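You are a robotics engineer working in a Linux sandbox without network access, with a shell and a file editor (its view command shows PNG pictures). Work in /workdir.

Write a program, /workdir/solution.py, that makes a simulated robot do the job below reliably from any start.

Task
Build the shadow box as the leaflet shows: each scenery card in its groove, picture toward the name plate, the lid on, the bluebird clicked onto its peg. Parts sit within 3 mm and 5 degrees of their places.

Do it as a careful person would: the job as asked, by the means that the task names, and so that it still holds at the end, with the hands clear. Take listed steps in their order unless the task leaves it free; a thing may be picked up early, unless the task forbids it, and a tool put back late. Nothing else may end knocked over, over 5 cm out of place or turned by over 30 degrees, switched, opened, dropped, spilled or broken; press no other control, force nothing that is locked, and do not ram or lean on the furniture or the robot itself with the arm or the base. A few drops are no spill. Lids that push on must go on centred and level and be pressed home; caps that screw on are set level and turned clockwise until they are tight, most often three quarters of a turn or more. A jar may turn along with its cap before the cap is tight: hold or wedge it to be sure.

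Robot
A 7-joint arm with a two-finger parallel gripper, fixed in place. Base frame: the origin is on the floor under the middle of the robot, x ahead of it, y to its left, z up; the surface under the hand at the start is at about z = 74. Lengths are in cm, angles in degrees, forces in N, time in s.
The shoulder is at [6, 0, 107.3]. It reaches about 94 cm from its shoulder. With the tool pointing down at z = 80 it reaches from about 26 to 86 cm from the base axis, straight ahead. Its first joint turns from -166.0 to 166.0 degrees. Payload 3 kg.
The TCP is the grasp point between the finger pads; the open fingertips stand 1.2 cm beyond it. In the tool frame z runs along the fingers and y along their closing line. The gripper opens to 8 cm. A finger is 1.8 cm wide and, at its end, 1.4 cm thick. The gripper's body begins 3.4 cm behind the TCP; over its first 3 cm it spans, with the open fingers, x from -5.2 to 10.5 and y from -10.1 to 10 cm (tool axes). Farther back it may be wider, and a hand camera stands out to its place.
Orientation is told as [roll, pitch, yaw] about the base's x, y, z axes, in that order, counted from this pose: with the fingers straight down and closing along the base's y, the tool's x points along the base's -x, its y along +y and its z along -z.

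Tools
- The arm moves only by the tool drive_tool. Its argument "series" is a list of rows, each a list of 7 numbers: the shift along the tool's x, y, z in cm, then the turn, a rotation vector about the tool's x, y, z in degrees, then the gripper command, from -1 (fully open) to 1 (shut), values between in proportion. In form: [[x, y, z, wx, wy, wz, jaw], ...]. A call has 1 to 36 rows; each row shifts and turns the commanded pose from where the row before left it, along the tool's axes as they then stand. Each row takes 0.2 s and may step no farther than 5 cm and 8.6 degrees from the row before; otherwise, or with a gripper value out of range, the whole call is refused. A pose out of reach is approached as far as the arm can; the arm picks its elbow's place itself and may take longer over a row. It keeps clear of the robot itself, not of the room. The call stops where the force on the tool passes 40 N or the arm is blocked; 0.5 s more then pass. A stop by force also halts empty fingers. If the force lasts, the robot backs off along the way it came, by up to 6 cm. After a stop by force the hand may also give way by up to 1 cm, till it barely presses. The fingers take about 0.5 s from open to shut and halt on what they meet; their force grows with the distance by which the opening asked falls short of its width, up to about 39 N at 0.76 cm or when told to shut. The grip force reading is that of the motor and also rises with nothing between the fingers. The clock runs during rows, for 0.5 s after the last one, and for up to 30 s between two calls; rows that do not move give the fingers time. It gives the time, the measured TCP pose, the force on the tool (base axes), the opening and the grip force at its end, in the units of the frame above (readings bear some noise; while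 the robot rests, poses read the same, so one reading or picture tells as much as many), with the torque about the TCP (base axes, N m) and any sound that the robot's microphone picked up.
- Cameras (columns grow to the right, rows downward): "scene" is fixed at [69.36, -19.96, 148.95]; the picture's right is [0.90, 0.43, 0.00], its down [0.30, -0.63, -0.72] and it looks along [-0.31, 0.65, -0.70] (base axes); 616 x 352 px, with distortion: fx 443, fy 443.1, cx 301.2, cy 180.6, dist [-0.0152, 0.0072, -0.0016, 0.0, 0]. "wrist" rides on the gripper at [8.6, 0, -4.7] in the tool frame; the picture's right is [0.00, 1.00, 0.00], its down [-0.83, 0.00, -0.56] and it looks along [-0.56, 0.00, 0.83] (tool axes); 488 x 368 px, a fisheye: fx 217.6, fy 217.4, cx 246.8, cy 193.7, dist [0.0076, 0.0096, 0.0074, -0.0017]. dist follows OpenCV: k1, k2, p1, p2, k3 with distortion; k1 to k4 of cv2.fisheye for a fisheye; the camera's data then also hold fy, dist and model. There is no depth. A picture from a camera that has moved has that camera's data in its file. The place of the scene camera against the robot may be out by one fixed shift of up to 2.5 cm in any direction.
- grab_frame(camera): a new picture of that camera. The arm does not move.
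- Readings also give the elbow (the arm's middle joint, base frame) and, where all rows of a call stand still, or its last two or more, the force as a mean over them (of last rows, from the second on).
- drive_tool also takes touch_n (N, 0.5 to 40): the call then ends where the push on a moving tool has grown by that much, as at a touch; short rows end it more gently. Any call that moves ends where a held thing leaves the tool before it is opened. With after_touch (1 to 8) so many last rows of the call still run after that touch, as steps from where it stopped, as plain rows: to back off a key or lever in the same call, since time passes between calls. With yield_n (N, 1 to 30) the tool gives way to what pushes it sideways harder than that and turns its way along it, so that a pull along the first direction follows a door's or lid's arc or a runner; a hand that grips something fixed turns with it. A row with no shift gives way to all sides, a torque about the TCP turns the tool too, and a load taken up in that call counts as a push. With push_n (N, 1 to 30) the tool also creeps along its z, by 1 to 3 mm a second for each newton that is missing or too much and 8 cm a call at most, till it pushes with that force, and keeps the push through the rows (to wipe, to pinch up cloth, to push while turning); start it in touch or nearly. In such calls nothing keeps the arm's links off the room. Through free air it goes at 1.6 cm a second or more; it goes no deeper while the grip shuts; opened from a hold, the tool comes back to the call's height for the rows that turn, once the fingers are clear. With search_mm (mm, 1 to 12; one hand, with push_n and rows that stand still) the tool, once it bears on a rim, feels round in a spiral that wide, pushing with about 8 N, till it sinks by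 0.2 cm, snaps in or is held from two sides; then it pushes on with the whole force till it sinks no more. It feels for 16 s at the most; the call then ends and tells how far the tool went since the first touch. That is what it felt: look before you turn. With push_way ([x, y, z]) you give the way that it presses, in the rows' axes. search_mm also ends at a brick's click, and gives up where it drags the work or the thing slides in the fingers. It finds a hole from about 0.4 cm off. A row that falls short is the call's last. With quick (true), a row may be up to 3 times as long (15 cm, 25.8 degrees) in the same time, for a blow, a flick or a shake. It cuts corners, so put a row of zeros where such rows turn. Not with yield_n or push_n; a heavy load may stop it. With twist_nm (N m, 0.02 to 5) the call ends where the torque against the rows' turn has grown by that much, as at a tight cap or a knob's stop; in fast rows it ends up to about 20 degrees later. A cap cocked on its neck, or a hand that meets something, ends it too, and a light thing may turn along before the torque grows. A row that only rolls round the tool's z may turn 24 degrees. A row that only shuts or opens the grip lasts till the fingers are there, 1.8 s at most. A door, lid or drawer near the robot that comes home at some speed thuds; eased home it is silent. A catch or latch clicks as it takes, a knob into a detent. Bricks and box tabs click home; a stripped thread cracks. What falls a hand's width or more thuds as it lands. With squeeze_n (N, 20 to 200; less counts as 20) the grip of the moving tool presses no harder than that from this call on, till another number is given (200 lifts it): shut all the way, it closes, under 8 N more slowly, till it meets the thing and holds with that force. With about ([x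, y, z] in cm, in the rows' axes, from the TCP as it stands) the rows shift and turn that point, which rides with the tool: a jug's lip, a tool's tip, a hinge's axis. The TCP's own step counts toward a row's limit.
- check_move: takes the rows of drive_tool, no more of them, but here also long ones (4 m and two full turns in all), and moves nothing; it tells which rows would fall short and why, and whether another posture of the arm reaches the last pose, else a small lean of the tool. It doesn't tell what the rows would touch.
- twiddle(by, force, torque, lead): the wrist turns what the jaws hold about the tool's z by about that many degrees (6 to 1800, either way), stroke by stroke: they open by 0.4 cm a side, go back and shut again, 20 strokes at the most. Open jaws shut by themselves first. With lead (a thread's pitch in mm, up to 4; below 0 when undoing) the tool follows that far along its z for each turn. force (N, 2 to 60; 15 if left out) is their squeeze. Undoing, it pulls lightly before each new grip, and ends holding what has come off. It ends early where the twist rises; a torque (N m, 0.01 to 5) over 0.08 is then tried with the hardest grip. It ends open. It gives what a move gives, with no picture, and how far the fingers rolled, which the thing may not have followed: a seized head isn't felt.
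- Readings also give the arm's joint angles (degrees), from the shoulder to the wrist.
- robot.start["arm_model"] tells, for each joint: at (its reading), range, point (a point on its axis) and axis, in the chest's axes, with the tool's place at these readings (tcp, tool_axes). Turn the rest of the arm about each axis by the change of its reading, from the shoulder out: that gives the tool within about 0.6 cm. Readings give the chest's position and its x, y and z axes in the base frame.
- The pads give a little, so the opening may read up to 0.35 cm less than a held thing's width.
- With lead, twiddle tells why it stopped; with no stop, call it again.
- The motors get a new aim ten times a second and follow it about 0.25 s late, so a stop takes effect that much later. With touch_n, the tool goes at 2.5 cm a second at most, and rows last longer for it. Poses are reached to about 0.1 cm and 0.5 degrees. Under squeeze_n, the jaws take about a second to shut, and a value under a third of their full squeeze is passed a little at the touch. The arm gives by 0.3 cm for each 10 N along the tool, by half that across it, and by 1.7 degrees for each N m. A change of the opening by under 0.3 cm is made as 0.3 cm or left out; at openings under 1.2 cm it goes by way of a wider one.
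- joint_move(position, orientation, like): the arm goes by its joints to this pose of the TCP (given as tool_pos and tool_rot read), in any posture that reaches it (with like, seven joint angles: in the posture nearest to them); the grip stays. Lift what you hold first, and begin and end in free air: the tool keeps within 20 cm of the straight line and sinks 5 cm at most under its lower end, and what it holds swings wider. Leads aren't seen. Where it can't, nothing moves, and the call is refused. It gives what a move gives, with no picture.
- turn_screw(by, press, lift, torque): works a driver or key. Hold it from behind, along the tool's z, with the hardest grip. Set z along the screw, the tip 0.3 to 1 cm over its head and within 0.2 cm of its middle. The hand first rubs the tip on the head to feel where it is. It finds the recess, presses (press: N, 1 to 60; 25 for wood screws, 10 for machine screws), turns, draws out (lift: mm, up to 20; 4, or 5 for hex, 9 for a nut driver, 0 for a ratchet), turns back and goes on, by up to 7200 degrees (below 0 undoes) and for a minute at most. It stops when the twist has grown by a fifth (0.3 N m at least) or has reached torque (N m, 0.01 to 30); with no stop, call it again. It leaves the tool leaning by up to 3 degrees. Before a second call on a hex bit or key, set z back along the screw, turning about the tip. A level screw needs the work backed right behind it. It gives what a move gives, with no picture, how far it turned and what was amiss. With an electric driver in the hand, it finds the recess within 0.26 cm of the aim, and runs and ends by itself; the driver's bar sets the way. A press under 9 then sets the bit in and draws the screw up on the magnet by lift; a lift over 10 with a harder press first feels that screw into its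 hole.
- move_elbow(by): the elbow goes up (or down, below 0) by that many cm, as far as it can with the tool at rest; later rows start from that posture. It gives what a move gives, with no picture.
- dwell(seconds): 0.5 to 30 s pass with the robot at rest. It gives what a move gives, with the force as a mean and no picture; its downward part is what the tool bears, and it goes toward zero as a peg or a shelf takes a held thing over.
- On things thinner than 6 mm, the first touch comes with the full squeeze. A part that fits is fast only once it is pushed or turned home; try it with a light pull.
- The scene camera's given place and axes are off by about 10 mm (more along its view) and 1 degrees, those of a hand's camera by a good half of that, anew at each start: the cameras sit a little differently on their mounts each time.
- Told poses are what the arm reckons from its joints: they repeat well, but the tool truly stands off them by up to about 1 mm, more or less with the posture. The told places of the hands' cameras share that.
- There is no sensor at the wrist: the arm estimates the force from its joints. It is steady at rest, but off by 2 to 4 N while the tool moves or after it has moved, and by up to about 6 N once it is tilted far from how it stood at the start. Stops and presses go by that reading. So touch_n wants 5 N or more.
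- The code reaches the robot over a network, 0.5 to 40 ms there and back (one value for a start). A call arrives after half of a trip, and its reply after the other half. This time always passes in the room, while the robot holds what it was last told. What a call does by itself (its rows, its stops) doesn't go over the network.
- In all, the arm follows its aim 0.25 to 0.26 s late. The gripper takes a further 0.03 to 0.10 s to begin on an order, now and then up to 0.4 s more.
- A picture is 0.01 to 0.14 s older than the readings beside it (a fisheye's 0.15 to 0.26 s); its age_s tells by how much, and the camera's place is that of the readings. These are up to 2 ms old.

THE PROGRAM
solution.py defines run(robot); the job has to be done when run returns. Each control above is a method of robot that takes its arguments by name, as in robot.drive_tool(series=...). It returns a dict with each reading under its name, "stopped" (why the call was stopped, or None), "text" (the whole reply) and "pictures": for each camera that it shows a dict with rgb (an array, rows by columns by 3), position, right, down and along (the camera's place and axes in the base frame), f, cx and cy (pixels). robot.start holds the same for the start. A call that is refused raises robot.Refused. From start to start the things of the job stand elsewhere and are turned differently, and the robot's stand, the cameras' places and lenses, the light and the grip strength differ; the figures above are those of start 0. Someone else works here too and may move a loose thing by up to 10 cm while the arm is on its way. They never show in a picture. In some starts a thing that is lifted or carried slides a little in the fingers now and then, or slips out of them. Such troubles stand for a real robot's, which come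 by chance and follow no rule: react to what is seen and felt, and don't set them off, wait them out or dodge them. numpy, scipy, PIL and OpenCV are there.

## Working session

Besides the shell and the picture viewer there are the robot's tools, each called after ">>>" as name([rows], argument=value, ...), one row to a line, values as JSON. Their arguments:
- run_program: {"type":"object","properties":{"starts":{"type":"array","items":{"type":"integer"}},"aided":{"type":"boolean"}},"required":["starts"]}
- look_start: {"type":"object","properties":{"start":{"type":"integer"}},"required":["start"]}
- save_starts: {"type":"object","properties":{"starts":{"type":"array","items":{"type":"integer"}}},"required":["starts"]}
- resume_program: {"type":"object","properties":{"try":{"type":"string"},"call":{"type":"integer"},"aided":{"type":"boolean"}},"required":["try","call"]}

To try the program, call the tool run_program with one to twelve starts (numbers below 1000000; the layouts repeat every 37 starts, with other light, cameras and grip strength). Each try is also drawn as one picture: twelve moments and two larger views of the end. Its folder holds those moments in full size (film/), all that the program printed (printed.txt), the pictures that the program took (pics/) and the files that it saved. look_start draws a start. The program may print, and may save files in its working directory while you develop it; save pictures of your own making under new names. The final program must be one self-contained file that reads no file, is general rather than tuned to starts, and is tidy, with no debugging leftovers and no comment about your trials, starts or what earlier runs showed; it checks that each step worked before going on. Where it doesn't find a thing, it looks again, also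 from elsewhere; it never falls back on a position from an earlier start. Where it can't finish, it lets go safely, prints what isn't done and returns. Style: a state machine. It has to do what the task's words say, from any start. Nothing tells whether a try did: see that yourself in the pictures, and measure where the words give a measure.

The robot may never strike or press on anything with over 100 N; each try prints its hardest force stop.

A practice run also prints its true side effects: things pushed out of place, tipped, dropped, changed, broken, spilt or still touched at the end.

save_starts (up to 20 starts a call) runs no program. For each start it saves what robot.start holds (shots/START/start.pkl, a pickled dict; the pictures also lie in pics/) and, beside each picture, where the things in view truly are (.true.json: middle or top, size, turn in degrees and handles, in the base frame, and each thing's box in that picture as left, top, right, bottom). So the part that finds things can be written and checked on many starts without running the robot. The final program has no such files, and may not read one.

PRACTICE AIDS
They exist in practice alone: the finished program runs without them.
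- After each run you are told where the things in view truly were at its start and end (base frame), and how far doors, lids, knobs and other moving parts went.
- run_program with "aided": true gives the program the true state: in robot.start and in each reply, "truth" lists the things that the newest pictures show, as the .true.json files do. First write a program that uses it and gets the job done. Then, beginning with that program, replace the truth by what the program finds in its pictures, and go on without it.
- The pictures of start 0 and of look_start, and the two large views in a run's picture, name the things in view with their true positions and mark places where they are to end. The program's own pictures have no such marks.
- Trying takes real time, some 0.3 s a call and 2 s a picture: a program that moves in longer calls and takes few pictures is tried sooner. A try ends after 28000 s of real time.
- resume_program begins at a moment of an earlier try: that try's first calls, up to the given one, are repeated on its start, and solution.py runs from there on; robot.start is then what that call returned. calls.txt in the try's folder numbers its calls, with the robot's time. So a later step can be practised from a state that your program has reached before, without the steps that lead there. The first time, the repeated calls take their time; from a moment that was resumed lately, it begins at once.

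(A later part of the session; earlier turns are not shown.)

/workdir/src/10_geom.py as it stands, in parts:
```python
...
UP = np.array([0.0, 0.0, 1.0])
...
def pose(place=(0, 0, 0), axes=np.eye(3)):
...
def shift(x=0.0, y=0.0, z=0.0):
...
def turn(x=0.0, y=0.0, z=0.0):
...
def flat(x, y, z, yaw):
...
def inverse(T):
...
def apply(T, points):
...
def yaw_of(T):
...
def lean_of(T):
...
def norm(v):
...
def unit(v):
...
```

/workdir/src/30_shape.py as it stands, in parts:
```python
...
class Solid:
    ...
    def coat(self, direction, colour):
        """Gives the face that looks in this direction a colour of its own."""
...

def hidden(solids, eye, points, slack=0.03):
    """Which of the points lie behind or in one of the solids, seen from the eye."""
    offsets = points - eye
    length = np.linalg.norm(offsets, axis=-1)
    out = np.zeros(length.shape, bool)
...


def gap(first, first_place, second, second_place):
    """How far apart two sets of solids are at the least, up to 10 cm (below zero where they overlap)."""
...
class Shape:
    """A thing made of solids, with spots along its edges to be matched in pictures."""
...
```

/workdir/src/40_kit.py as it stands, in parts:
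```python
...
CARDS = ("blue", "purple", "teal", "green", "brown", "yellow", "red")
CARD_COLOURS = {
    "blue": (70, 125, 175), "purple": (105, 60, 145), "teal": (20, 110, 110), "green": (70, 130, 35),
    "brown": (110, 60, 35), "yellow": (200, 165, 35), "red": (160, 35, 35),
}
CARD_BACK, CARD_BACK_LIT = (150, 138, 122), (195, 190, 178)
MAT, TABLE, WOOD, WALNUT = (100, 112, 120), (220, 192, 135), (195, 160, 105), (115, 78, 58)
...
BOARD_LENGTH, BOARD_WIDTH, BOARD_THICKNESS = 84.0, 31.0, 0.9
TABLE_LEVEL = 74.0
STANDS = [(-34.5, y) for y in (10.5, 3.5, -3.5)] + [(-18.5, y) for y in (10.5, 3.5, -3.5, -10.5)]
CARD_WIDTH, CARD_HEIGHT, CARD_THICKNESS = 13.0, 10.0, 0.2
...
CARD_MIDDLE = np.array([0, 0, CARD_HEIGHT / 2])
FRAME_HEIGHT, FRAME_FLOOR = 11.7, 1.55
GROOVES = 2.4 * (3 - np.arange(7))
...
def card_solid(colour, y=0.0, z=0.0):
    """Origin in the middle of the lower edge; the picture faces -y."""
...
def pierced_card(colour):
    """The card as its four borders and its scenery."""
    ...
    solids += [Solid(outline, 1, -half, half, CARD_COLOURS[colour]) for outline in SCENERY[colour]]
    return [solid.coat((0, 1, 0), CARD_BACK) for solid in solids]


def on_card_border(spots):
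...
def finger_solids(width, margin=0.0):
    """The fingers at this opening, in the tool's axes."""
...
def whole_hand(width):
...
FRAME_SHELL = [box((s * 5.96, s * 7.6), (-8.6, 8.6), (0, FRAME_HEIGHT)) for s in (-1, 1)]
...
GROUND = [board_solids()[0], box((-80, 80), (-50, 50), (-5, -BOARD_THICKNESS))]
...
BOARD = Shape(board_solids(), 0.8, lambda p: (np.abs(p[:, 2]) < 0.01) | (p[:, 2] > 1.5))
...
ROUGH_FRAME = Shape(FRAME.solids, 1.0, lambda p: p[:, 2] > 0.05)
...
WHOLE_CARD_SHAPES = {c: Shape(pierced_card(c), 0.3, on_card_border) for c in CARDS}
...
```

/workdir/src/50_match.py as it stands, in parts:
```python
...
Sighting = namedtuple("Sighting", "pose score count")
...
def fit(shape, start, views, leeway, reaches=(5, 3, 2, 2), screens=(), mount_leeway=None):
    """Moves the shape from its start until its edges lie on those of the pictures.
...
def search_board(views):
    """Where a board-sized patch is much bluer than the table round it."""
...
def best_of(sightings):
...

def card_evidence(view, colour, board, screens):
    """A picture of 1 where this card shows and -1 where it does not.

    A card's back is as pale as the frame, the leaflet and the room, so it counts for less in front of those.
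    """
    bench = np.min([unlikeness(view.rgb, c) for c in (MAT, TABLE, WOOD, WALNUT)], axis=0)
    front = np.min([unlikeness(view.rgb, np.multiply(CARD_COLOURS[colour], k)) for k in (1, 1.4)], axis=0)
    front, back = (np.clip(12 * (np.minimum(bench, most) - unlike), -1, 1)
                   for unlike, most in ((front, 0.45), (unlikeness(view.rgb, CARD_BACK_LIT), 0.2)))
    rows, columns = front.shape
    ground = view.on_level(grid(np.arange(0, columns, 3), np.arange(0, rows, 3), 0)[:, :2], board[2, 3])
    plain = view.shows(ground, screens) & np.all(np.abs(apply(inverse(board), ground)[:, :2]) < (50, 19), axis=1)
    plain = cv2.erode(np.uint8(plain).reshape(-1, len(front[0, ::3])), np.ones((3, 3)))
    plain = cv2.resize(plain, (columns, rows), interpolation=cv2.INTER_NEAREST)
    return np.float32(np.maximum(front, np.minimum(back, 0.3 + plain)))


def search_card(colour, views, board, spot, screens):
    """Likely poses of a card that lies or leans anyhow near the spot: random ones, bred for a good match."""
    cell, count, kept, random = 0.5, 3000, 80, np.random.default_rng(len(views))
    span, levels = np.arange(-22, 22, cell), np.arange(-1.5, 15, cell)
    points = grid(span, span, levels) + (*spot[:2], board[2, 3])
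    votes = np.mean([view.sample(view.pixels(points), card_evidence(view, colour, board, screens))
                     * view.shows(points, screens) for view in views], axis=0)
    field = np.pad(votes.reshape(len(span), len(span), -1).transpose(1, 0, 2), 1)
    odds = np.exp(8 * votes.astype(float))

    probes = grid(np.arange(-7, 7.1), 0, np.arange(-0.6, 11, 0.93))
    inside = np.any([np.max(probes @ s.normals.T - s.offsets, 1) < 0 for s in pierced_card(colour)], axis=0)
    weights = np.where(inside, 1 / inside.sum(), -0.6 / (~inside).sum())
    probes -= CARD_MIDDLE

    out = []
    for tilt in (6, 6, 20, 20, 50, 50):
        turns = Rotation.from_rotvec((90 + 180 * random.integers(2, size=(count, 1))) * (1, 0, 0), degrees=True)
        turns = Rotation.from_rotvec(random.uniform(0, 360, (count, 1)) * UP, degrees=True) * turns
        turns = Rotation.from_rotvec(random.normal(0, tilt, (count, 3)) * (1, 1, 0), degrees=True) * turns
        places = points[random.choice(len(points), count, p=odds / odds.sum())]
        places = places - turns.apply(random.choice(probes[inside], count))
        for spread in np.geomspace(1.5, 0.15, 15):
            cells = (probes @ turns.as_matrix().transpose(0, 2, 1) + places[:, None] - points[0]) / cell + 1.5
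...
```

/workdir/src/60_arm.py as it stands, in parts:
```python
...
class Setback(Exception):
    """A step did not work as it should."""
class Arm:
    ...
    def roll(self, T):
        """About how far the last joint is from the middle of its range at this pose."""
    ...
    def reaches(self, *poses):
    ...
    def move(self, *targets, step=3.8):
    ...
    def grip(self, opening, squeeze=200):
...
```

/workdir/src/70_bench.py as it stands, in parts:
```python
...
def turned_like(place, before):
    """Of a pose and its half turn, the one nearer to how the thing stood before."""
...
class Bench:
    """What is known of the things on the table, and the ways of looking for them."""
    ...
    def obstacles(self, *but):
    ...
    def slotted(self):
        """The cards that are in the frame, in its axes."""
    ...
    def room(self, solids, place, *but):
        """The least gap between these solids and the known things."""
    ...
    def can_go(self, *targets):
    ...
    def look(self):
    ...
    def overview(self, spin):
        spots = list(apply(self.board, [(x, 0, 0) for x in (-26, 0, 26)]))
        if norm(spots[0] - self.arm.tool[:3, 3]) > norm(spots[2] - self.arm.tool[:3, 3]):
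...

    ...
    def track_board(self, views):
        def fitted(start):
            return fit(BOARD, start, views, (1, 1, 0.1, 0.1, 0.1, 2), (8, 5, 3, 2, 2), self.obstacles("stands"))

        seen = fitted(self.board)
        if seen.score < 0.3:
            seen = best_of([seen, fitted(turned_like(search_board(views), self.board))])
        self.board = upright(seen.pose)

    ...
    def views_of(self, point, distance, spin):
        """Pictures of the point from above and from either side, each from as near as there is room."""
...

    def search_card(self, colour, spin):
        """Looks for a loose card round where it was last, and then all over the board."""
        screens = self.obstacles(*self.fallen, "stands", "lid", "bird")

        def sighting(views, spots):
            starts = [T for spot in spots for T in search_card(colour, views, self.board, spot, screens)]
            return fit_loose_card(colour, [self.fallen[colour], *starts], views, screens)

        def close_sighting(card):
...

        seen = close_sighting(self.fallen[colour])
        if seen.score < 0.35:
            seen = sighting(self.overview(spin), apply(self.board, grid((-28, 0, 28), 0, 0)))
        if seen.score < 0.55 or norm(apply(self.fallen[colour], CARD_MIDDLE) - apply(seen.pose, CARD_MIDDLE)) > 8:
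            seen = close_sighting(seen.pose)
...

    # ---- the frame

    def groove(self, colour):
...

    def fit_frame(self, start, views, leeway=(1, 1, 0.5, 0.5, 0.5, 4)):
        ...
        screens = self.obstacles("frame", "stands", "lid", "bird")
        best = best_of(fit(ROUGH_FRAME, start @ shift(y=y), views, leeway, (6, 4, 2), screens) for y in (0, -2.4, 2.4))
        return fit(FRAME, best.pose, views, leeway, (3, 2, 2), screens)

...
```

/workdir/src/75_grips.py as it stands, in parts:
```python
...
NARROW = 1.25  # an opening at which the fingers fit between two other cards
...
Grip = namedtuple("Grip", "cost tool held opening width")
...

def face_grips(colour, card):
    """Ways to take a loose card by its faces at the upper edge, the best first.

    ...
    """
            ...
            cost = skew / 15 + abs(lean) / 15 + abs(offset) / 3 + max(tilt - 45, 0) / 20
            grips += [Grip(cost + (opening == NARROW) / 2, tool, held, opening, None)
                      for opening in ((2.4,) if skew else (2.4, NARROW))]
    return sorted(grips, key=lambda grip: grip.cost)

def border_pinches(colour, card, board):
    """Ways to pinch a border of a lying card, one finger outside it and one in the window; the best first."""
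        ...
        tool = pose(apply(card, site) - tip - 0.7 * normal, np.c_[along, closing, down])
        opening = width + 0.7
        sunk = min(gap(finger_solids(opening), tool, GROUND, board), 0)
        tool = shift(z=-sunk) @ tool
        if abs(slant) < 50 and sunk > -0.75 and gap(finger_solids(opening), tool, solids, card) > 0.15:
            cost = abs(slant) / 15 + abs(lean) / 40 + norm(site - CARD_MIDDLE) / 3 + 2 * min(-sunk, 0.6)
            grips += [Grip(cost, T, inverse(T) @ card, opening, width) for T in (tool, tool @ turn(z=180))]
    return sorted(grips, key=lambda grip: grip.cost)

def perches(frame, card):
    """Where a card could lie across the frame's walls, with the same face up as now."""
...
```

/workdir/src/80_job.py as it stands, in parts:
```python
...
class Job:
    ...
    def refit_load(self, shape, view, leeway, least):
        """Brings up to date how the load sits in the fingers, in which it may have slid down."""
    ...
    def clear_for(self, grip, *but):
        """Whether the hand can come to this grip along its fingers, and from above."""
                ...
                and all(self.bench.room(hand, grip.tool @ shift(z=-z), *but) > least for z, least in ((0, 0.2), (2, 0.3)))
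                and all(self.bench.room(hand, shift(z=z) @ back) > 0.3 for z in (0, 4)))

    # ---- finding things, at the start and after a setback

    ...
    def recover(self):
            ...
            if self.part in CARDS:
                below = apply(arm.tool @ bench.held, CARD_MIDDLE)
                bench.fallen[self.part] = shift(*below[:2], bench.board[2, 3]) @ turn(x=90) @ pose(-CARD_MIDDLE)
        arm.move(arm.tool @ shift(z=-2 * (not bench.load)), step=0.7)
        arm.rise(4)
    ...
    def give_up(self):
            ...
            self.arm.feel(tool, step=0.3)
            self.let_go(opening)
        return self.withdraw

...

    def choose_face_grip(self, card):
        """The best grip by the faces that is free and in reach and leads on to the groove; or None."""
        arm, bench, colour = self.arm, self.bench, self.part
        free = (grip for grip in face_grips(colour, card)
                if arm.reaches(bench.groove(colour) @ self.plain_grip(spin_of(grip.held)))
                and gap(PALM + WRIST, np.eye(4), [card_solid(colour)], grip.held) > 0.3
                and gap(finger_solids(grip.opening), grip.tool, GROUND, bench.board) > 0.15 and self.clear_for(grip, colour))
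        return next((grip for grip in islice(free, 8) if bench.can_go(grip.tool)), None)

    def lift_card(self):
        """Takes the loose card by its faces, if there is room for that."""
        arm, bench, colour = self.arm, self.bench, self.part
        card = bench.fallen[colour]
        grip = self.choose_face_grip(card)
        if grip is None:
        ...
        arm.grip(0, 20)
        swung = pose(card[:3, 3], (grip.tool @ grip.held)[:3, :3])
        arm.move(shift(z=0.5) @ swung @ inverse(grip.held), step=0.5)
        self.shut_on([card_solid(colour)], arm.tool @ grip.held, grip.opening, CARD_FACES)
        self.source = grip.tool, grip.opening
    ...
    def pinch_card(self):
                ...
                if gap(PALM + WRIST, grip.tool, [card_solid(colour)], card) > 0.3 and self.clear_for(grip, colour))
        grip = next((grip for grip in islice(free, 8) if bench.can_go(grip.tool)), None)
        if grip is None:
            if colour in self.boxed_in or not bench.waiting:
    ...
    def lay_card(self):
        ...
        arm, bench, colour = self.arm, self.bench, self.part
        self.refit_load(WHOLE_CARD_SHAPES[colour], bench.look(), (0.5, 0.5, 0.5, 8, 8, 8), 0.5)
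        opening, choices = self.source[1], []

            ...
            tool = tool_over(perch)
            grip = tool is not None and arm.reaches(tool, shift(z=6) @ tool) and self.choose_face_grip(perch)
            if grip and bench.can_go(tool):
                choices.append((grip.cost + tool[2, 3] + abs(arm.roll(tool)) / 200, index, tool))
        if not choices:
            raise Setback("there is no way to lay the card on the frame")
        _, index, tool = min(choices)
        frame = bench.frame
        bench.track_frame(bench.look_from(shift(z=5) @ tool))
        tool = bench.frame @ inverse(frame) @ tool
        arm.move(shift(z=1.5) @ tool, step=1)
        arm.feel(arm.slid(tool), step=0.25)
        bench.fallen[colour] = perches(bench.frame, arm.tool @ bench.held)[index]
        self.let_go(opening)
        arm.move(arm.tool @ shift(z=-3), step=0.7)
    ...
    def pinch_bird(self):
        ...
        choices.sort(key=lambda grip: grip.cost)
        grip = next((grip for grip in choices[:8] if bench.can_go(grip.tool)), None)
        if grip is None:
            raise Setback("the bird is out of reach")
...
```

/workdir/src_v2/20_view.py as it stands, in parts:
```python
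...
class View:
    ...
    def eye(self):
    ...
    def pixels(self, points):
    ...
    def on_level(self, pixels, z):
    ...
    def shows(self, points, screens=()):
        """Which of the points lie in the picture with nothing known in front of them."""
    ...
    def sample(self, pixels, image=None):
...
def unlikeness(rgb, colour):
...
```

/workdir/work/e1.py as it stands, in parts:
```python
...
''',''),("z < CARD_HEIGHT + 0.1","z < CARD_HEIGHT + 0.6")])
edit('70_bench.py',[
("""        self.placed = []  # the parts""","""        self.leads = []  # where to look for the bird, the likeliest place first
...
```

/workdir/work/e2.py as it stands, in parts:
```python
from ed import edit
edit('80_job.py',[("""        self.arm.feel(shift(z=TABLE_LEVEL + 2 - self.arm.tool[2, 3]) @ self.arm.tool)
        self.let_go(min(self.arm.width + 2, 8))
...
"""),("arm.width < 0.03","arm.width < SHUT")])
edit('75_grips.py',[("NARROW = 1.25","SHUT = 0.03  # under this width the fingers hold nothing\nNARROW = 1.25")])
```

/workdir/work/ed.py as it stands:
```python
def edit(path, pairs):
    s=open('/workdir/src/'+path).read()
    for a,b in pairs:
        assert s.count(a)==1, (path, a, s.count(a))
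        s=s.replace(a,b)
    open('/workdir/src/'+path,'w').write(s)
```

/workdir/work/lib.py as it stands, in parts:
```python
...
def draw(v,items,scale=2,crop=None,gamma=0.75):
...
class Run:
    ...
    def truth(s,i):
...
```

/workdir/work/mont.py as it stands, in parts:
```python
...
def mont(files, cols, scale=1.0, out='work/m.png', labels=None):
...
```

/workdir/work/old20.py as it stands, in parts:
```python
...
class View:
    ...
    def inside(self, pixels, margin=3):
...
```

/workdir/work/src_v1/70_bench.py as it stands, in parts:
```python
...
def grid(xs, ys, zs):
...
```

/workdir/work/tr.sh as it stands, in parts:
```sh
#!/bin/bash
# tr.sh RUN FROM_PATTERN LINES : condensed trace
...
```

View /workdir/work/a.png

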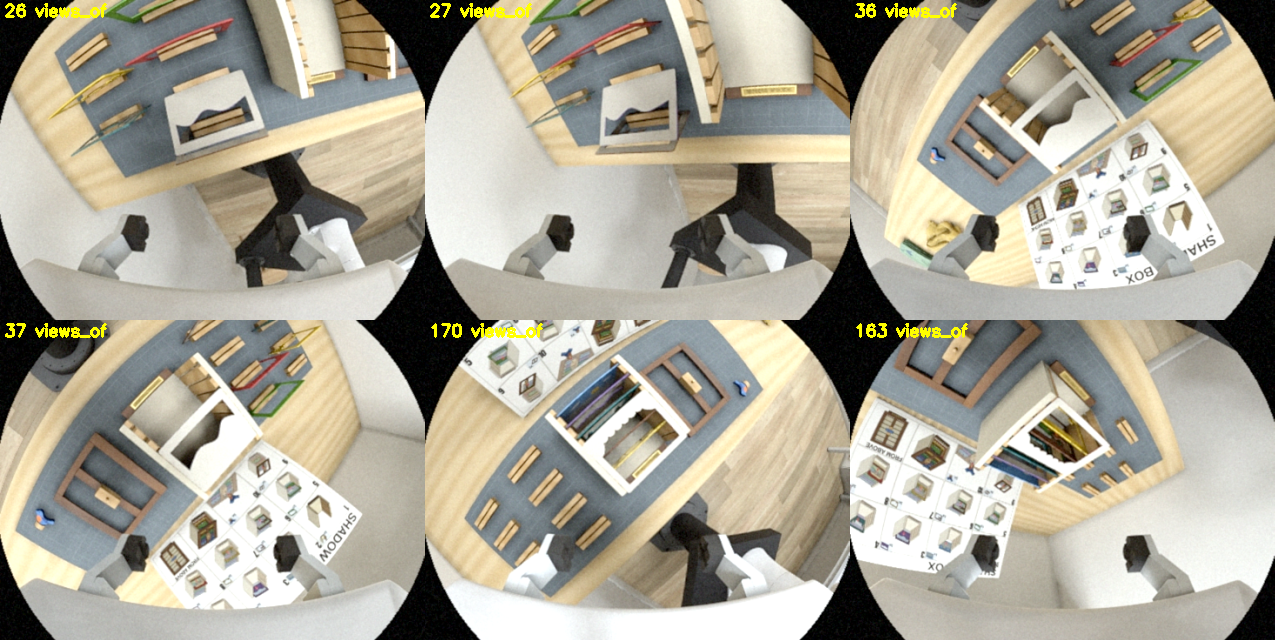

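```bash
cd /workdir/work
cat > e3.py <<'EOF'
from ed import edit
s=open('/workdir/src/50_match.py').read()
s=s[:s.index('def card_evidence')]+'''def card_evidence(view, colour, board, screens):
    """A picture of 1 where this card shows and -1 where it does not.

    A card's back is as pale as the frame, the leaflet and the room, so it counts for less in front of those.
    """
    bench = np.min([unlikeness(view.rgb, c) for c in (MAT, TABLE, WOOD, WALNUT)], axis=0)
    front = np.min([unlikeness(view.rgb, np.multiply(CARD_COLOURS[colour], k)) for k in (1, 1.4)], axis=0)
    front, back = (np.clip(12 * (np.minimum(bench, most) - unlike), -1, 1)
                   for unlike, most in ((front, 0.45), (unlikeness(view.rgb, CARD_BACK_LIT), 0.2)))
    rows, columns = front.shape
    ground = view.on_level(grid(np.arange(0, columns, 3), np.arange(0, rows, 3), 0)[:, :2], board[2, 3])
    plain = view.shows(ground, screens) & np.all(np.abs(apply(inverse(board), ground)[:, :2]) < (50, 19), axis=1)
    plain = cv2.erode(np.uint8(plain).reshape(-1, len(front[0, ::3])), np.ones((3, 3)))
    plain = cv2.resize(plain, (columns, rows), interpolation=cv2.INTER_NEAREST)
    return np.float32(np.maximum(front, np.minimum(back, 0.2 + plain)))


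def search_card(colour, views, board, spot, screens):
    """Likely poses of a card that lies or leans anyhow near the spot: random ones, bred for a good match."""
    cell, count, kept, random = 0.5, 3000, 80, np.random.default_rng(len(views))
    span, levels = np.arange(-22, 22, cell), np.arange(-1.5, 15, cell)
    points = grid(span, span, levels) + (*spot[:2], board[2, 3])
    votes = np.mean([view.sample(view.pixels(points), card_evidence(view, colour, board, screens))
                     * view.shows(points, screens) for view in views], axis=0)
    votes[np.any(np.abs(apply(inverse(board), points)[:, :2]) > (52, 22), axis=1)] = 0
    field = np.pad(votes.reshape(len(span), len(span), -1).transpose(1, 0, 2), 1)
    odds = np.exp(8 * votes.astype(float))

    probes = grid(np.arange(-7, 7.1), 0, np.arange(-0.6, 11, 0.93))
    solid = inside(pierced_card(colour), probes)
    weights = np.where(solid, 1 / solid.sum(), -0.6 / (~solid).sum())
    probes -= CARD_MIDDLE

    out = []
    for tip, scatter in ((90, 6), (90, 6), (90, 20), (90, 50), (45, 15), (45, 15), (10, 10), (10, 10)):
        turns = Rotation.from_rotvec(random.choice((-tip, tip), (count, 1)) * (1, 0, 0), degrees=True)
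        turns = Rotation.from_rotvec(random.uniform(0, 360, (count, 1)) * UP, degrees=True) * turns
        turns = Rotation.from_rotvec(random.normal(0, scatter, (count, 3)) * (1, 1, 0), degrees=True) * turns
        places = points[random.choice(len(points), count, p=odds / odds.sum())]
        places = places - turns.apply(random.choice(probes[solid], count))
        for spread in np.geomspace(1.5, 0.15, 15):
            cells = (probes @ turns.as_matrix().transpose(0, 2, 1) + places[:, None] - points[0]) / cell + 1.5
            cells = np.clip(cells.astype(int), 0, np.array(field.shape) - 1)
            parents = np.tile(np.argsort(-field[tuple(cells.transpose(2, 0, 1))] @ weights)[:kept], 11)
            noise = random.normal(0, spread, (len(parents), 6))
            noise[:kept] = 0
            places = places[parents] + noise[:, :3]
            turns = Rotation.from_rotvec(10 * noise[:, 3:], degrees=True) * turns[parents]
        out.append(pose(places[0], turns[0].as_matrix()) @ pose(-CARD_MIDDLE))
    return out


def right_way_round(colour, card, before, views, screens):
    """Of the four poses with this outline, the one that the card's face and scenery bear out.

    Where they tell little, it is the one that has turned least from how the card stood before.
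    """
    probes = grid(np.linspace(-6, 6, 31), 0, np.linspace(0.65, 9.35, 26))
    border, solid = on_card_border(probes), inside(pierced_card(colour), probes)
    telling = solid != solid.reshape(31, 26)[::-1, ::-1].ravel()

    def merit(place):
        total, weight = 0, 0.3
        for view in views:
            points = apply(place, probes)
            rgb, seen = view.sample(view.pixels(points)), view.shows(points, screens)
            if np.sum(seen & border) > 20:
                facing = -unit(apply(inverse(place), view.eye) - CARD_MIDDLE)[1]
                face = np.median(rgb[seen & border], axis=0)
                coloured = np.clip(5 * (unlikeness(face, CARD_BACK_LIT) - unlikeness(face, CARD_COLOURS[colour])), -1, 1)
                alike = np.clip(1 - np.linalg.norm(rgb - face, axis=1) / 70, 0, 1)
                scenery = np.sum((alike * (2 * solid - 1))[seen & telling]) / (np.sum(seen & telling) + 10)
                total, weight = total + facing * coloured + 3 * abs(facing) * scenery, weight + abs(facing)
        return total / weight + 0.15 * place[:3, 0] @ before[:3, 0]

    middle = card @ pose(CARD_MIDDLE)
    return max([card, *(middle @ turn(*axis) @ pose(-CARD_MIDDLE) for axis in 180 * np.eye(3))], key=merit)


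def fit_loose_card(colour, starts, before, views, screens):
    def fitted(start):
        start = right_way_round(colour, start, before, views, screens)
        return fit(WHOLE_CARD_SHAPES[colour], start, views, (1, 1, 1, 8, 8, 8), (6, 4, 3, 2, 2), screens)

    return fitted(max(map(fitted, starts), key=lambda seen: seen.score * min(seen.count, 250)).pose)
'''
open('/workdir/src/50_match.py','w').write(s)
edit('30_shape.py',[("def hidden(solids","""def inside(solids, points):
    return np.any([np.max(points @ solid.normals.T - solid.offsets, 1) < 0 for solid in solids], axis=0)


def hidden(solids""")])
edit('70_bench.py',[
("""            return fit_loose_card(colour, [self.fallen[colour], *starts], views, screens)
""","""            starts += [self.board @ shift(x, y) for x, y in STANDS if shift(x, y) not in self.waiting.values()]
            return fit_loose_card(colour, [before, *starts], before, views, screens)
""".replace("if shift(x, y) not in self.waiting.values()","if norm(apply(self.board, (x, y, 0)) - spots[0]) < 10")),
("""        screens = self.obstacles(*self.fallen, "stands", "lid", "bird")
""","""        before, screens = self.fallen[colour], self.obstacles(*self.fallen, "stands", "lid", "bird")
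"""),
("seen = close_sighting(self.fallen[colour])","seen = close_sighting(before)"),
("norm(apply(self.fallen[colour], CARD_MIDDLE) - apply","norm(apply(before, CARD_MIDDLE) - apply"),
("""            return fit(BOARD, start, views, (1, 1, 0.1, 0.1, 0.1, 2), (8, 5, 3, 2, 2), self.obstacles("stands"))

        seen = fitted(self.board)
        if seen.score < 0.3:
            seen = best_of([seen, fitted(turned_like(search_board(views), self.board))])
""","""            return fit(BOARD, start, views, (2, 2, 0.1, 0.1, 0.1, 3), (14, 10, 7, 5, 3, 2, 2), self.obstacles("stands"))

        seen = fitted(self.board)
        if seen.score < 0.6:
            seen = best_of([seen, fitted(seen.pose), fitted(turned_like(search_board(views), self.board))])
"""),
("""        best = best_of(fit(ROUGH_FRAME, start @ shift(y=y), views, leeway, (6, 4, 2), screens) for y in (0, -2.4, 2.4))
""","""        plain, *others = (fit(ROUGH_FRAME, start @ shift(y=y), views, leeway, (6, 4, 2), screens) for y in (0, -2.4, 2.4))
        best = best_of([plain._replace(score=plain.score + 0.04), *others])
"""),
])
EOF
python3 e3.py; cat > t32.py <<'EOF'
from lib import *
ims=[];labs=[]
cases=[]
for name in sys.argv[1:]:
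    r=Run(name); seen=set()
    groups=[]
    for f in r.F:
        if f['name'].startswith('whole') and len(f['views'])>1 and 'views_of' in r.V[f['views'][0]]['where'] and (not groups or groups[-1][1]!=f['views']): groups.append((f['name'][6:],f['views'],f['start']))
    for c,idx,before in groups:
        t=r.truth(idx[-1]).get(c+' scenery card'); key=(c,tuple(np.round(t['centre'])),idx[0]//60)
        if key in seen: continue
        seen.add(key); V=[r.view(i) for i in idx]; m=r.V[idx[0]]; board=m['board']
        screens=[(FRAME_SHELL+[card_solid(k,y,FRAME_FLOOR) for k,y in zip(CARDS,GROOVES) if k in m['placed']],m['frame'])]+[([card_solid(k)],board@p) for k,p in m['waiting'].items() if k!=c]
        spot=apply(before,CARD_MIDDLE); t0=time.time()
        starts=search_card(c,V,board,spot,screens)+[board@shift(x,y) for x,y in STANDS if norm(apply(board,(x,y,0))-spot)<10]
        s=fit_loose_card(c,starts,turn(z=t['yaw']+90),V,screens)
        print(name,c,idx,'truth',t['centre'],t['yaw'],t.get('tilt'),'got',apply(s.pose,CARD_MIDDLE),round(yaw_of(s.pose)),round(lean_of(s.pose)),'back up' if s.pose[2,1]>0 else 'front up',round(s.score,2),s.count,'%.1fs'%(time.time()-t0),flush=True)
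        sh=Shape(pierced_card(c),0.3); u=V[0].pixels(apply(s.pose,CARD_MIDDLE)).astype(int); x0=int(np.clip(u[0]-90,0,308)); y0=int(np.clip(u[1]-80,0,208))
        ims.append(draw(V[0],[(sh,s.pose)],2,(x0,y0,x0+180,y0+160))); labs.append(f'{c} {idx[0]}')
mont(ims,5,0.75,'a.png',labs)
EOF
timeout 550 python3 t32.py 023_start2 023_start3 023_start7
```

```text
023_start2 purple [20, 21, 22] truth [30.5, 57.9, 79.6] -48.0 22 got [30.4  58.   79.45] -47 22 front up 0.85 495 2.7s
023_start2 purple [26, 27, 28] truth [29.8, 57.2, 79.9] -46.0 7 got [28.36 60.1  79.88] -45 6 back up 0.53 622 2.7s
023_start3 green [30, 31, 32] truth [39.8, 66.7, 79.9] -45.0 1 got [39.74 66.72 79.81] -45 2 front up 0.78 813 2.6s
023_start3 green [60, 61, 62] truth [39.8, 66.7, 79.9] -45.0 1 got [39.71 66.7  79.95] 135 178 front up 0.64 1078 2.7s
023_start7 purple [20, 21, 22] truth [24.7, 49.6, 79.7] -45.0 48 got [24.79 49.64 79.69] -45 47 back up 0.84 594 2.5s
023_start7 purple [26, 27, 28] truth [26.4, 50.9, 79.6] -46.0 49 got [26.45 50.95 79.67] -46 49 back up 0.79 857 2.7s
023_start7 purple [36, 37, 38] truth [47.3, 45.2, 86.7] -47.0 90 got [47.3  45.27 86.76] -46 90 back up 0.75 896 2.5s
023_start7 purple [47, 48, 49] truth [48.9, 46.9, 81.5] 134.0 0 got [65.37 47.27 73.5 ] 131 21 front up 0.53 678 2.4s
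023_start7 brown [65, 66, 67] truth [21.1, 46.8, 75.7] -63.0 105 got [21.06 46.81 75.68] -63 105 back up 0.72 1205 2.5s
023_start7 brown [100, 101, 102] truth [42.2, 40.4, 86.7] -37.0 90 got [42.19 40.47 86.85] -37 90 back up 0.56 1158 2.3s
023_start7 red [119, 120, 121] truth [30.2, 54.8, 76.6] -47.0 90 got [30.24 54.77 76.68] -46 90 back up 0.83 830 2.4s
023_start7 red [124, 125, 126] truth [42.0, 40.5, 86.7] -55.0 90 got [42.   40.56 86.77] -55 91 back up 0.63 1053 2.3s
023_start7 red [153, 154, 155] truth [42.5, 40.6, 86.7] 135.0 90 got [42.51 40.63 86.71] 135 89 back up 0.6 958 2.2s
023_start7 red [159, 160, 161] truth [42.7, 40.8, 86.7] 135.0 90 got [42.6  40.61 86.77] 133 86 back up 0.53 900 2.2s
```

View /workdir/work/a.png

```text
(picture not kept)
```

```bash
cd /workdir/work; cat > e4.py <<'EOF'
from ed import edit
edit('40_kit.py',[("return [solid.coat((0, 1, 0), CARD_BACK) for solid in solids]","return [solid.coat((0, 1, 0), CARD_BACK_LIT) for solid in solids]")])
s=open('/workdir/src/50_match.py').read()
s=s[:s.index('def fit_loose_card')]+'''def fit_loose_card(colour, start, before, views, screens):
    for _ in range(2):
        start = right_way_round(colour, start, before, views, screens)
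        seen = fit(WHOLE_CARD_SHAPES[colour], start, views, (1, 1, 1, 8, 8, 8), (6, 4, 3, 2, 2), screens)
        start = seen.pose
    return seen
'''
open('/workdir/src/50_match.py','w').write(s)
s=open('/workdir/src/70_bench.py').read()
a=s.index('    def search_card(self'); b=s.index('    # ---- the frame\n')
s=s[:a]+'''    def could_rest(self, colour, card):
        """Whether the card would neither float there nor run through the table or another card."""
        body = [card_solid(colour)]
        ground = gap(body, card, GROUND, self.board)
        cards = [*self.obstacles(colour, "stands", "frame", "lid", "bird"), (self.slotted(), self.frame)]
        return (min(ground, *(gap(body, card, *other) for other in cards)) > -0.4
                and min(ground, *(gap(body, card, *thing) for thing in self.obstacles(colour))) < 0.5)

    def sight_card(self, colour, views, spots):
        """The best fit of the loose card near these spots, be it in a stand, in a groove or anyhow."""
        before, screens = self.fallen[colour], self.obstacles(*self.fallen, "stands", "lid", "bird")
        slots = [self.board @ shift(x, y) for x, y in STANDS] + [self.groove(name) for name in CARDS]
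        starts = [before, *(slot for slot in slots if norm((slot[:3, 3] - spots[0])[:2]) < 8)]
        starts += [start for spot in spots for start in search_card(colour, views, self.board, spot, screens)]
        seen = [fit_loose_card(colour, start, before, views, screens) for start in starts]
        return max((s for s in seen if self.could_rest(colour, s.pose)),
                   key=lambda s: s.score * min(s.count, 250), default=Sighting(before, 0.0, 0))

    def search_card(self, colour, spin):
        """Looks for a loose card round where it was last, and then all over the board."""
        def close_sighting(card):
            middle = apply(card, CARD_MIDDLE)
            views = self.views_of(middle, 27, spin)
            return self.sight_card(colour, views, [middle]) if len(views) > 1 else Sighting(card, 0.0, 0)

        before = self.fallen[colour]
        seen = close_sighting(before)
        if seen.score < 0.5:
            seen = close_sighting(self.sight_card(colour, self.overview(spin), apply(self.board, BOARD_THIRDS)).pose)
        elif norm(apply(before, CARD_MIDDLE) - apply(seen.pose, CARD_MIDDLE)) > 8:
            seen = close_sighting(seen.pose)
        if seen.score < 0.5:
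            raise Setback("the card is not in sight")
        above = gap([card_solid(colour)], seen.pose, GROUND, self.board)
        self.fallen[colour] = shift(z=-above * (abs(above) < 0.25)) @ seen.pose

'''+s[b:]
s=s.replace("spots = list(apply(self.board, [(x, 0, 0) for x in (-26, 0, 26)]))","spots = list(apply(self.board, BOARD_THIRDS))")
open('/workdir/src/70_bench.py','w').write(s)
edit('40_kit.py',[("TABLE_LEVEL = 74.0\n","BOARD_THIRDS = [(x, 0, 0) for x in (-26, 0, 26)]\nTABLE_LEVEL = 74.0\n")])
edit('75_grips.py',[
("""        opening = width + 0.7
        sunk = min(gap(finger_solids(opening), tool, GROUND, board), 0)
        tool = shift(z=-sunk) @ tool
        if abs(slant) < 50 and sunk > -0.75 and gap(finger_solids(opening), tool, solids, card) > 0.15:
            cost = abs(slant) / 15 + abs(lean) / 40 + norm(site - CARD_MIDDLE) / 3 + 2 * min(-sunk, 0.6)
""","""        opening = width + 0.7
        tips = apply(tool, grid((-0.9, 0.9), (-opening / 2 - 1.4, opening / 2 + 1.4), 1.2))
        raised = max(ground_under(tips, board) - tips[:, 2].min(), 0)
        tool = shift(z=raised) @ tool
        if abs(slant) < 50 and raised < 0.75 and gap(finger_solids(opening), tool, solids, card) > 0.15:
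            cost = abs(slant) / 15 + abs(lean) / 40 + norm(site - CARD_MIDDLE) / 3 + 2 * raised
"""),
("def face_grips(","""def ground_under(points, board):
    \"\"\"The level of the mat if any of the points is over it or nearly so, and else that of the table.\"\"\"
    over = np.all(np.abs(apply(inverse(board), points)[:, :2]) < (BOARD_LENGTH / 2 + 0.4, BOARD_WIDTH / 2 + 0.4), axis=1)
    return board[2, 3] - BOARD_THICKNESS * (not over.any())


def face_grips("""),
("""            grips += [Grip(cost + (opening == NARROW) / 2, tool, held, opening, None)
""","""            width = cover * np.sin(np.radians(skew)) + CARD_THICKNESS / np.cos(np.radians(skew))
            grips += [Grip(cost + (opening == NARROW) / 2, tool, held, opening, width)
"""),
("def border_pinches(",'''def swung(card, grip):
    """The tool's pose once the card has swung in between the fingers, about its lower edge."""
    return shift(z=0.5) @ pose(card[:3, 3], (grip.tool @ grip.held)[:3, :3]) @ inverse(grip.held)


def border_pinches('''),
])
edit('80_job.py',[
("""                and all(self.bench.room(hand, shift(z=z) @ back) > 0.3 for z in (0, 4)))
""","""                and self.bench.room(finger_solids(0.2), grip.tool, *but) > 0.2
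                and all(self.bench.room(hand, shift(z=z) @ back) > 0.3 for z in (0, 4)))
"""),
("""                bench.fallen[self.part] = shift(*below[:2], bench.board[2, 3]) @ turn(x=90) @ pose(-CARD_MIDDLE)
""","""                below = flat(*apply(card, CARD_MIDDLE)[:2], bench.board[2, 3], yaw_of(card))
                bench.fallen[self.part] = below @ turn(x=90) @ pose(-CARD_MIDDLE)
"""),
("                below = apply(arm.tool @ bench.held, CARD_MIDDLE)\n","                card = arm.tool @ bench.held\n"),
("""                and gap(finger_solids(grip.opening), grip.tool, GROUND, bench.board) > 0.15 and self.clear_for(grip, colour))
""","""                and gap(finger_solids(grip.opening), grip.tool, GROUND, bench.board) > 0.15
                and self.clear_for(grip, colour) and bench.room(whole_hand(0.2), swung(card, grip), colour) > 0.2)
"""),
("""        swung = pose(card[:3, 3], (grip.tool @ grip.held)[:3, :3])
        arm.move(shift(z=0.5) @ swung @ inverse(grip.held), step=0.5)
""","""        if arm.width > grip.width + 0.3:
            arm.grip(grip.opening)
            raise Setback("there is more than the card between the fingers")
        arm.move(swung(card, grip), step=0.5)
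"""),
("""        self.refit_load(WHOLE_CARD_SHAPES[colour], bench.look(), (0.5, 0.5, 0.5, 8, 8, 8), 0.5)
""",""),
("""            grip = tool is not None and arm.reaches(tool, shift(z=6) @ tool) and self.choose_face_grip(perch)
            if grip and bench.can_go(tool):
                choices.append((grip.cost + tool[2, 3] + abs(arm.roll(tool)) / 200, index, tool))
        if not choices:
            raise Setback("there is no way to lay the card on the frame")
        _, index, tool = min(choices)
        frame = bench.frame
""","""            grip = tool is not None and arm.reaches(tool, shift(z=6) @ tool) and next(self.free_face_grips(perch), None)
            if grip:
                choices.append((grip.cost + tool[2, 3] + abs(arm.roll(tool)) / 200, index, tool, perch))
        for _, _, tool, perch in sorted(choices):
            if bench.can_go(tool) and self.first_in_reach(self.free_face_grips(perch)):
                break
        else:
            raise Setback("there is no way to lay the card on the frame")
        frame = bench.frame
"""),
("""        tool = bench.frame @ inverse(frame) @ tool
""","""        tool, perch = (bench.frame @ inverse(frame) @ T for T in (tool, perch))
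"""),
("perches(bench.frame, arm.tool @ bench.held)[index]\n        self.let_go","perch\n        self.let_go"),
('''    def choose_face_grip(self, card):
        """The best grip by the faces that is free and in reach and leads on to the groove; or None."""
        arm, bench, colour = self.arm, self.bench, self.part
        free = (grip for grip''','''    def free_face_grips(self, card):
        """The grips by the faces that have room, and that lead on to the groove."""
        arm, bench, colour = self.arm, self.bench, self.part
        return (grip for grip'''),
("""        return next((grip for grip in islice(free, 8) if bench.can_go(grip.tool)), None)

    def lift_card""","""
    def lift_card"""),
("grip = self.choose_face_grip(card)","grip = self.first_in_reach(self.free_face_grips(card))"),
("        grip = next((grip for grip in islice(free, 8) if bench.can_go(grip.tool)), None)\n","        grip = self.first_in_reach(free)\n"),
("        grip = next((grip for grip in choices[:8] if bench.can_go(grip.tool)), None)\n","        grip = self.first_in_reach(choices)\n"),
("""    # ---- finding things, at the start""","""    def first_in_reach(self, grips):
        return next((grip for grip in islice(grips, 14) if self.bench.can_go(grip.tool)), None)

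    # ---- finding things, at the start"""),
])
s=open('t32.py').read()
s=s.replace("""        starts=search_card(c,V,board,spot,screens)+[board@shift(x,y) for x,y in STANDS if norm(apply(board,(x,y,0))-spot)<10]
        s=fit_loose_card(c,starts,turn(z=t['yaw']+90),V,screens)
""","""        b=Bench(None,None); vars(b).update({k:m[k] for k in ('board','frame','lid','bird','waiting','placed')}); b.fallen={c:flat(*spot,t['yaw']+60)@turn(x=90)@pose(-CARD_MIDDLE)}
        s=b.sight_card(c,V,[spot])
""")
open('t32.py','w').write(s)
EOF
python3 e4.py;  timeout 550 python3 t32.py 023_start2 023_start3 023_start7; work/../work/tr.sh 023_start7 "^#460 " 1 2>/dev/null; ./tr.sh 023_start7 "pinch_card brown @3[6-9]" 60 | grep -B12 -A3 "out of reach"
```

```text
023_start2 purple [20, 21, 22] truth [30.5, 57.9, 79.6] -48.0 22 got [23.53 57.44 79.95] -48 179 back up 0.3 960 3.5s
023_start2 purple [26, 27, 28] truth [29.8, 57.2, 79.9] -46.0 7 got [36.41 53.2  81.57] 57 180 front up 0.65 451 3.8s
023_start3 green [30, 31, 32] truth [39.8, 66.7, 79.9] -45.0 1 got [39.74 66.72 79.81] -45 2 front up 0.78 813 3.6s
023_start3 green [60, 61, 62] truth [39.8, 66.7, 79.9] -45.0 1 got [39.71 66.69 79.99] 135 178 front up 0.61 1078 3.5s
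023_start7 purple [20, 21, 22] truth [24.7, 49.6, 79.7] -45.0 48 got [24.79 49.64 79.68] -45 47 back up 0.84 594 3.7s
023_start7 purple [26, 27, 28] truth [26.4, 50.9, 79.6] -46.0 49 got [26.44 50.94 79.67] -46 48 back up 0.86 857 4.0s
023_start7 purple [36, 37, 38] truth [47.3, 45.2, 86.7] -47.0 90 got [47.31 45.26 86.74] -47 90 back up 0.86 896 4.3s
023_start7 purple [47, 48, 49] truth [48.9, 46.9, 81.5] 134.0 0 got [51.19 48.91 81.61] -46 8 back up 0.94 269 4.2s
023_start7 brown [65, 66, 67] truth [21.1, 46.8, 75.7] -63.0 105 got [21.06 46.81 75.69] -63 105 back up 0.74 1206 3.7s
023_start7 brown [100, 101, 102] truth [42.2, 40.4, 86.7] -37.0 90 got [42.2  40.49 86.79] -37 90 back up 0.65 1158 4.1s
023_start7 red [119, 120, 121] truth [30.2, 54.8, 76.6] -47.0 90 got [30.24 54.77 76.68] -47 90 back up 0.81 830 3.7s
023_start7 red [124, 125, 126] truth [42.0, 40.5, 86.7] -55.0 90 got [42.   40.57 86.76] -55 91 back up 0.7 1047 4.2s
023_start7 red [153, 154, 155] truth [42.5, 40.6, 86.7] 135.0 90 got [42.5  40.64 86.73] 135 90 back up 0.75 962 3.9s
023_start7 red [159, 160, 161] truth [42.7, 40.8, 86.7] 135.0 90 got [42.7  40.79 86.7 ] 135 89 back up 0.75 952 3.9s
   HELD [-0.36  0.05 -0.    0.2   0.   -0.13] 0.74
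#452 642s slot_card 5r  p[43.91, 41.7, 98.77] r[0.2, 0.2, 133.5] F[-1.2, -0.1, 0.1] w0.09 q7 -55.0  
  fit FRAME v[104] fit_frame<track_frame<slot_card at [45.41 43.59 74.87] yaw -46.46 lean 0.01 moved [-0.   -0.   -0.   -0.01 -0.    0.01] score 0.83 n 1034
#454 645s feel<slot_card 13r {t: 10} p[43.93, 41.71, 95.77] r[0.1, 0.2, 133.5] F[-0.1, 1.1, 1.7] w0.09 q7 -53.7  
#455 650s feel<slot_card 18r {t: 10} p[43.77, 41.76, 87.32] r[0.2, 0.2, 133.6] F[-2.6, 0.3, 2.1] w0.09 q7 -49.4 TOUCH@18
#456 651s feel<slot_card 1r {t: 10} p[43.77, 41.76, 87.32] r[0.1, 0.2, 133.8] F[-3.0, 0.3, 2.2] w0.09 q7 -49.5 TOUCH@1
#457 652s grip<let_go<slot_card 5r {sq: 200} p[43.87, 41.67, 87.31] r[0.1, 0.2, 133.3] F[-1.3, 1.1, 0.4] w1.28 q7 -49.2  
#458 655s rise<slot_card 8r  p[43.88, 41.68, 95.36] r[0.1, 0.2, 133.3] F[-0.5, 0.0, -2.2] w1.28 q7 -52.9  
== [60] check_card brown @458
#459 656s check_card 4r  p[39.56, 37.56, 95.36] r[0.1, 0.2, 133.3] F[0.1, 0.8, 0.1] w1.28 q7 -50.9  
  fit brown v[105] check_card at [43.65 41.95 76.55] yaw -46.38 lean 0.08 moved [-0.02 -0.01  0.13  0.07 -0.05  0.09] score 0.72 n 139
== [61] pick_card yellow @460
!! SETBACK pick_card yellow the card is out of reach
yellow: the card is out of reach
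== [62] recover yellow @468
  fit BOARD v[106, 107, 108] fitted<track_board<recover at [44.29 42.56 74.84] yaw -46.24 lean 0.13 moved [-0.06 -0.02 -0.04 -0.02  0.12 -0.04] score 0.95 n 1483
== [63] pick_card yellow @477
```

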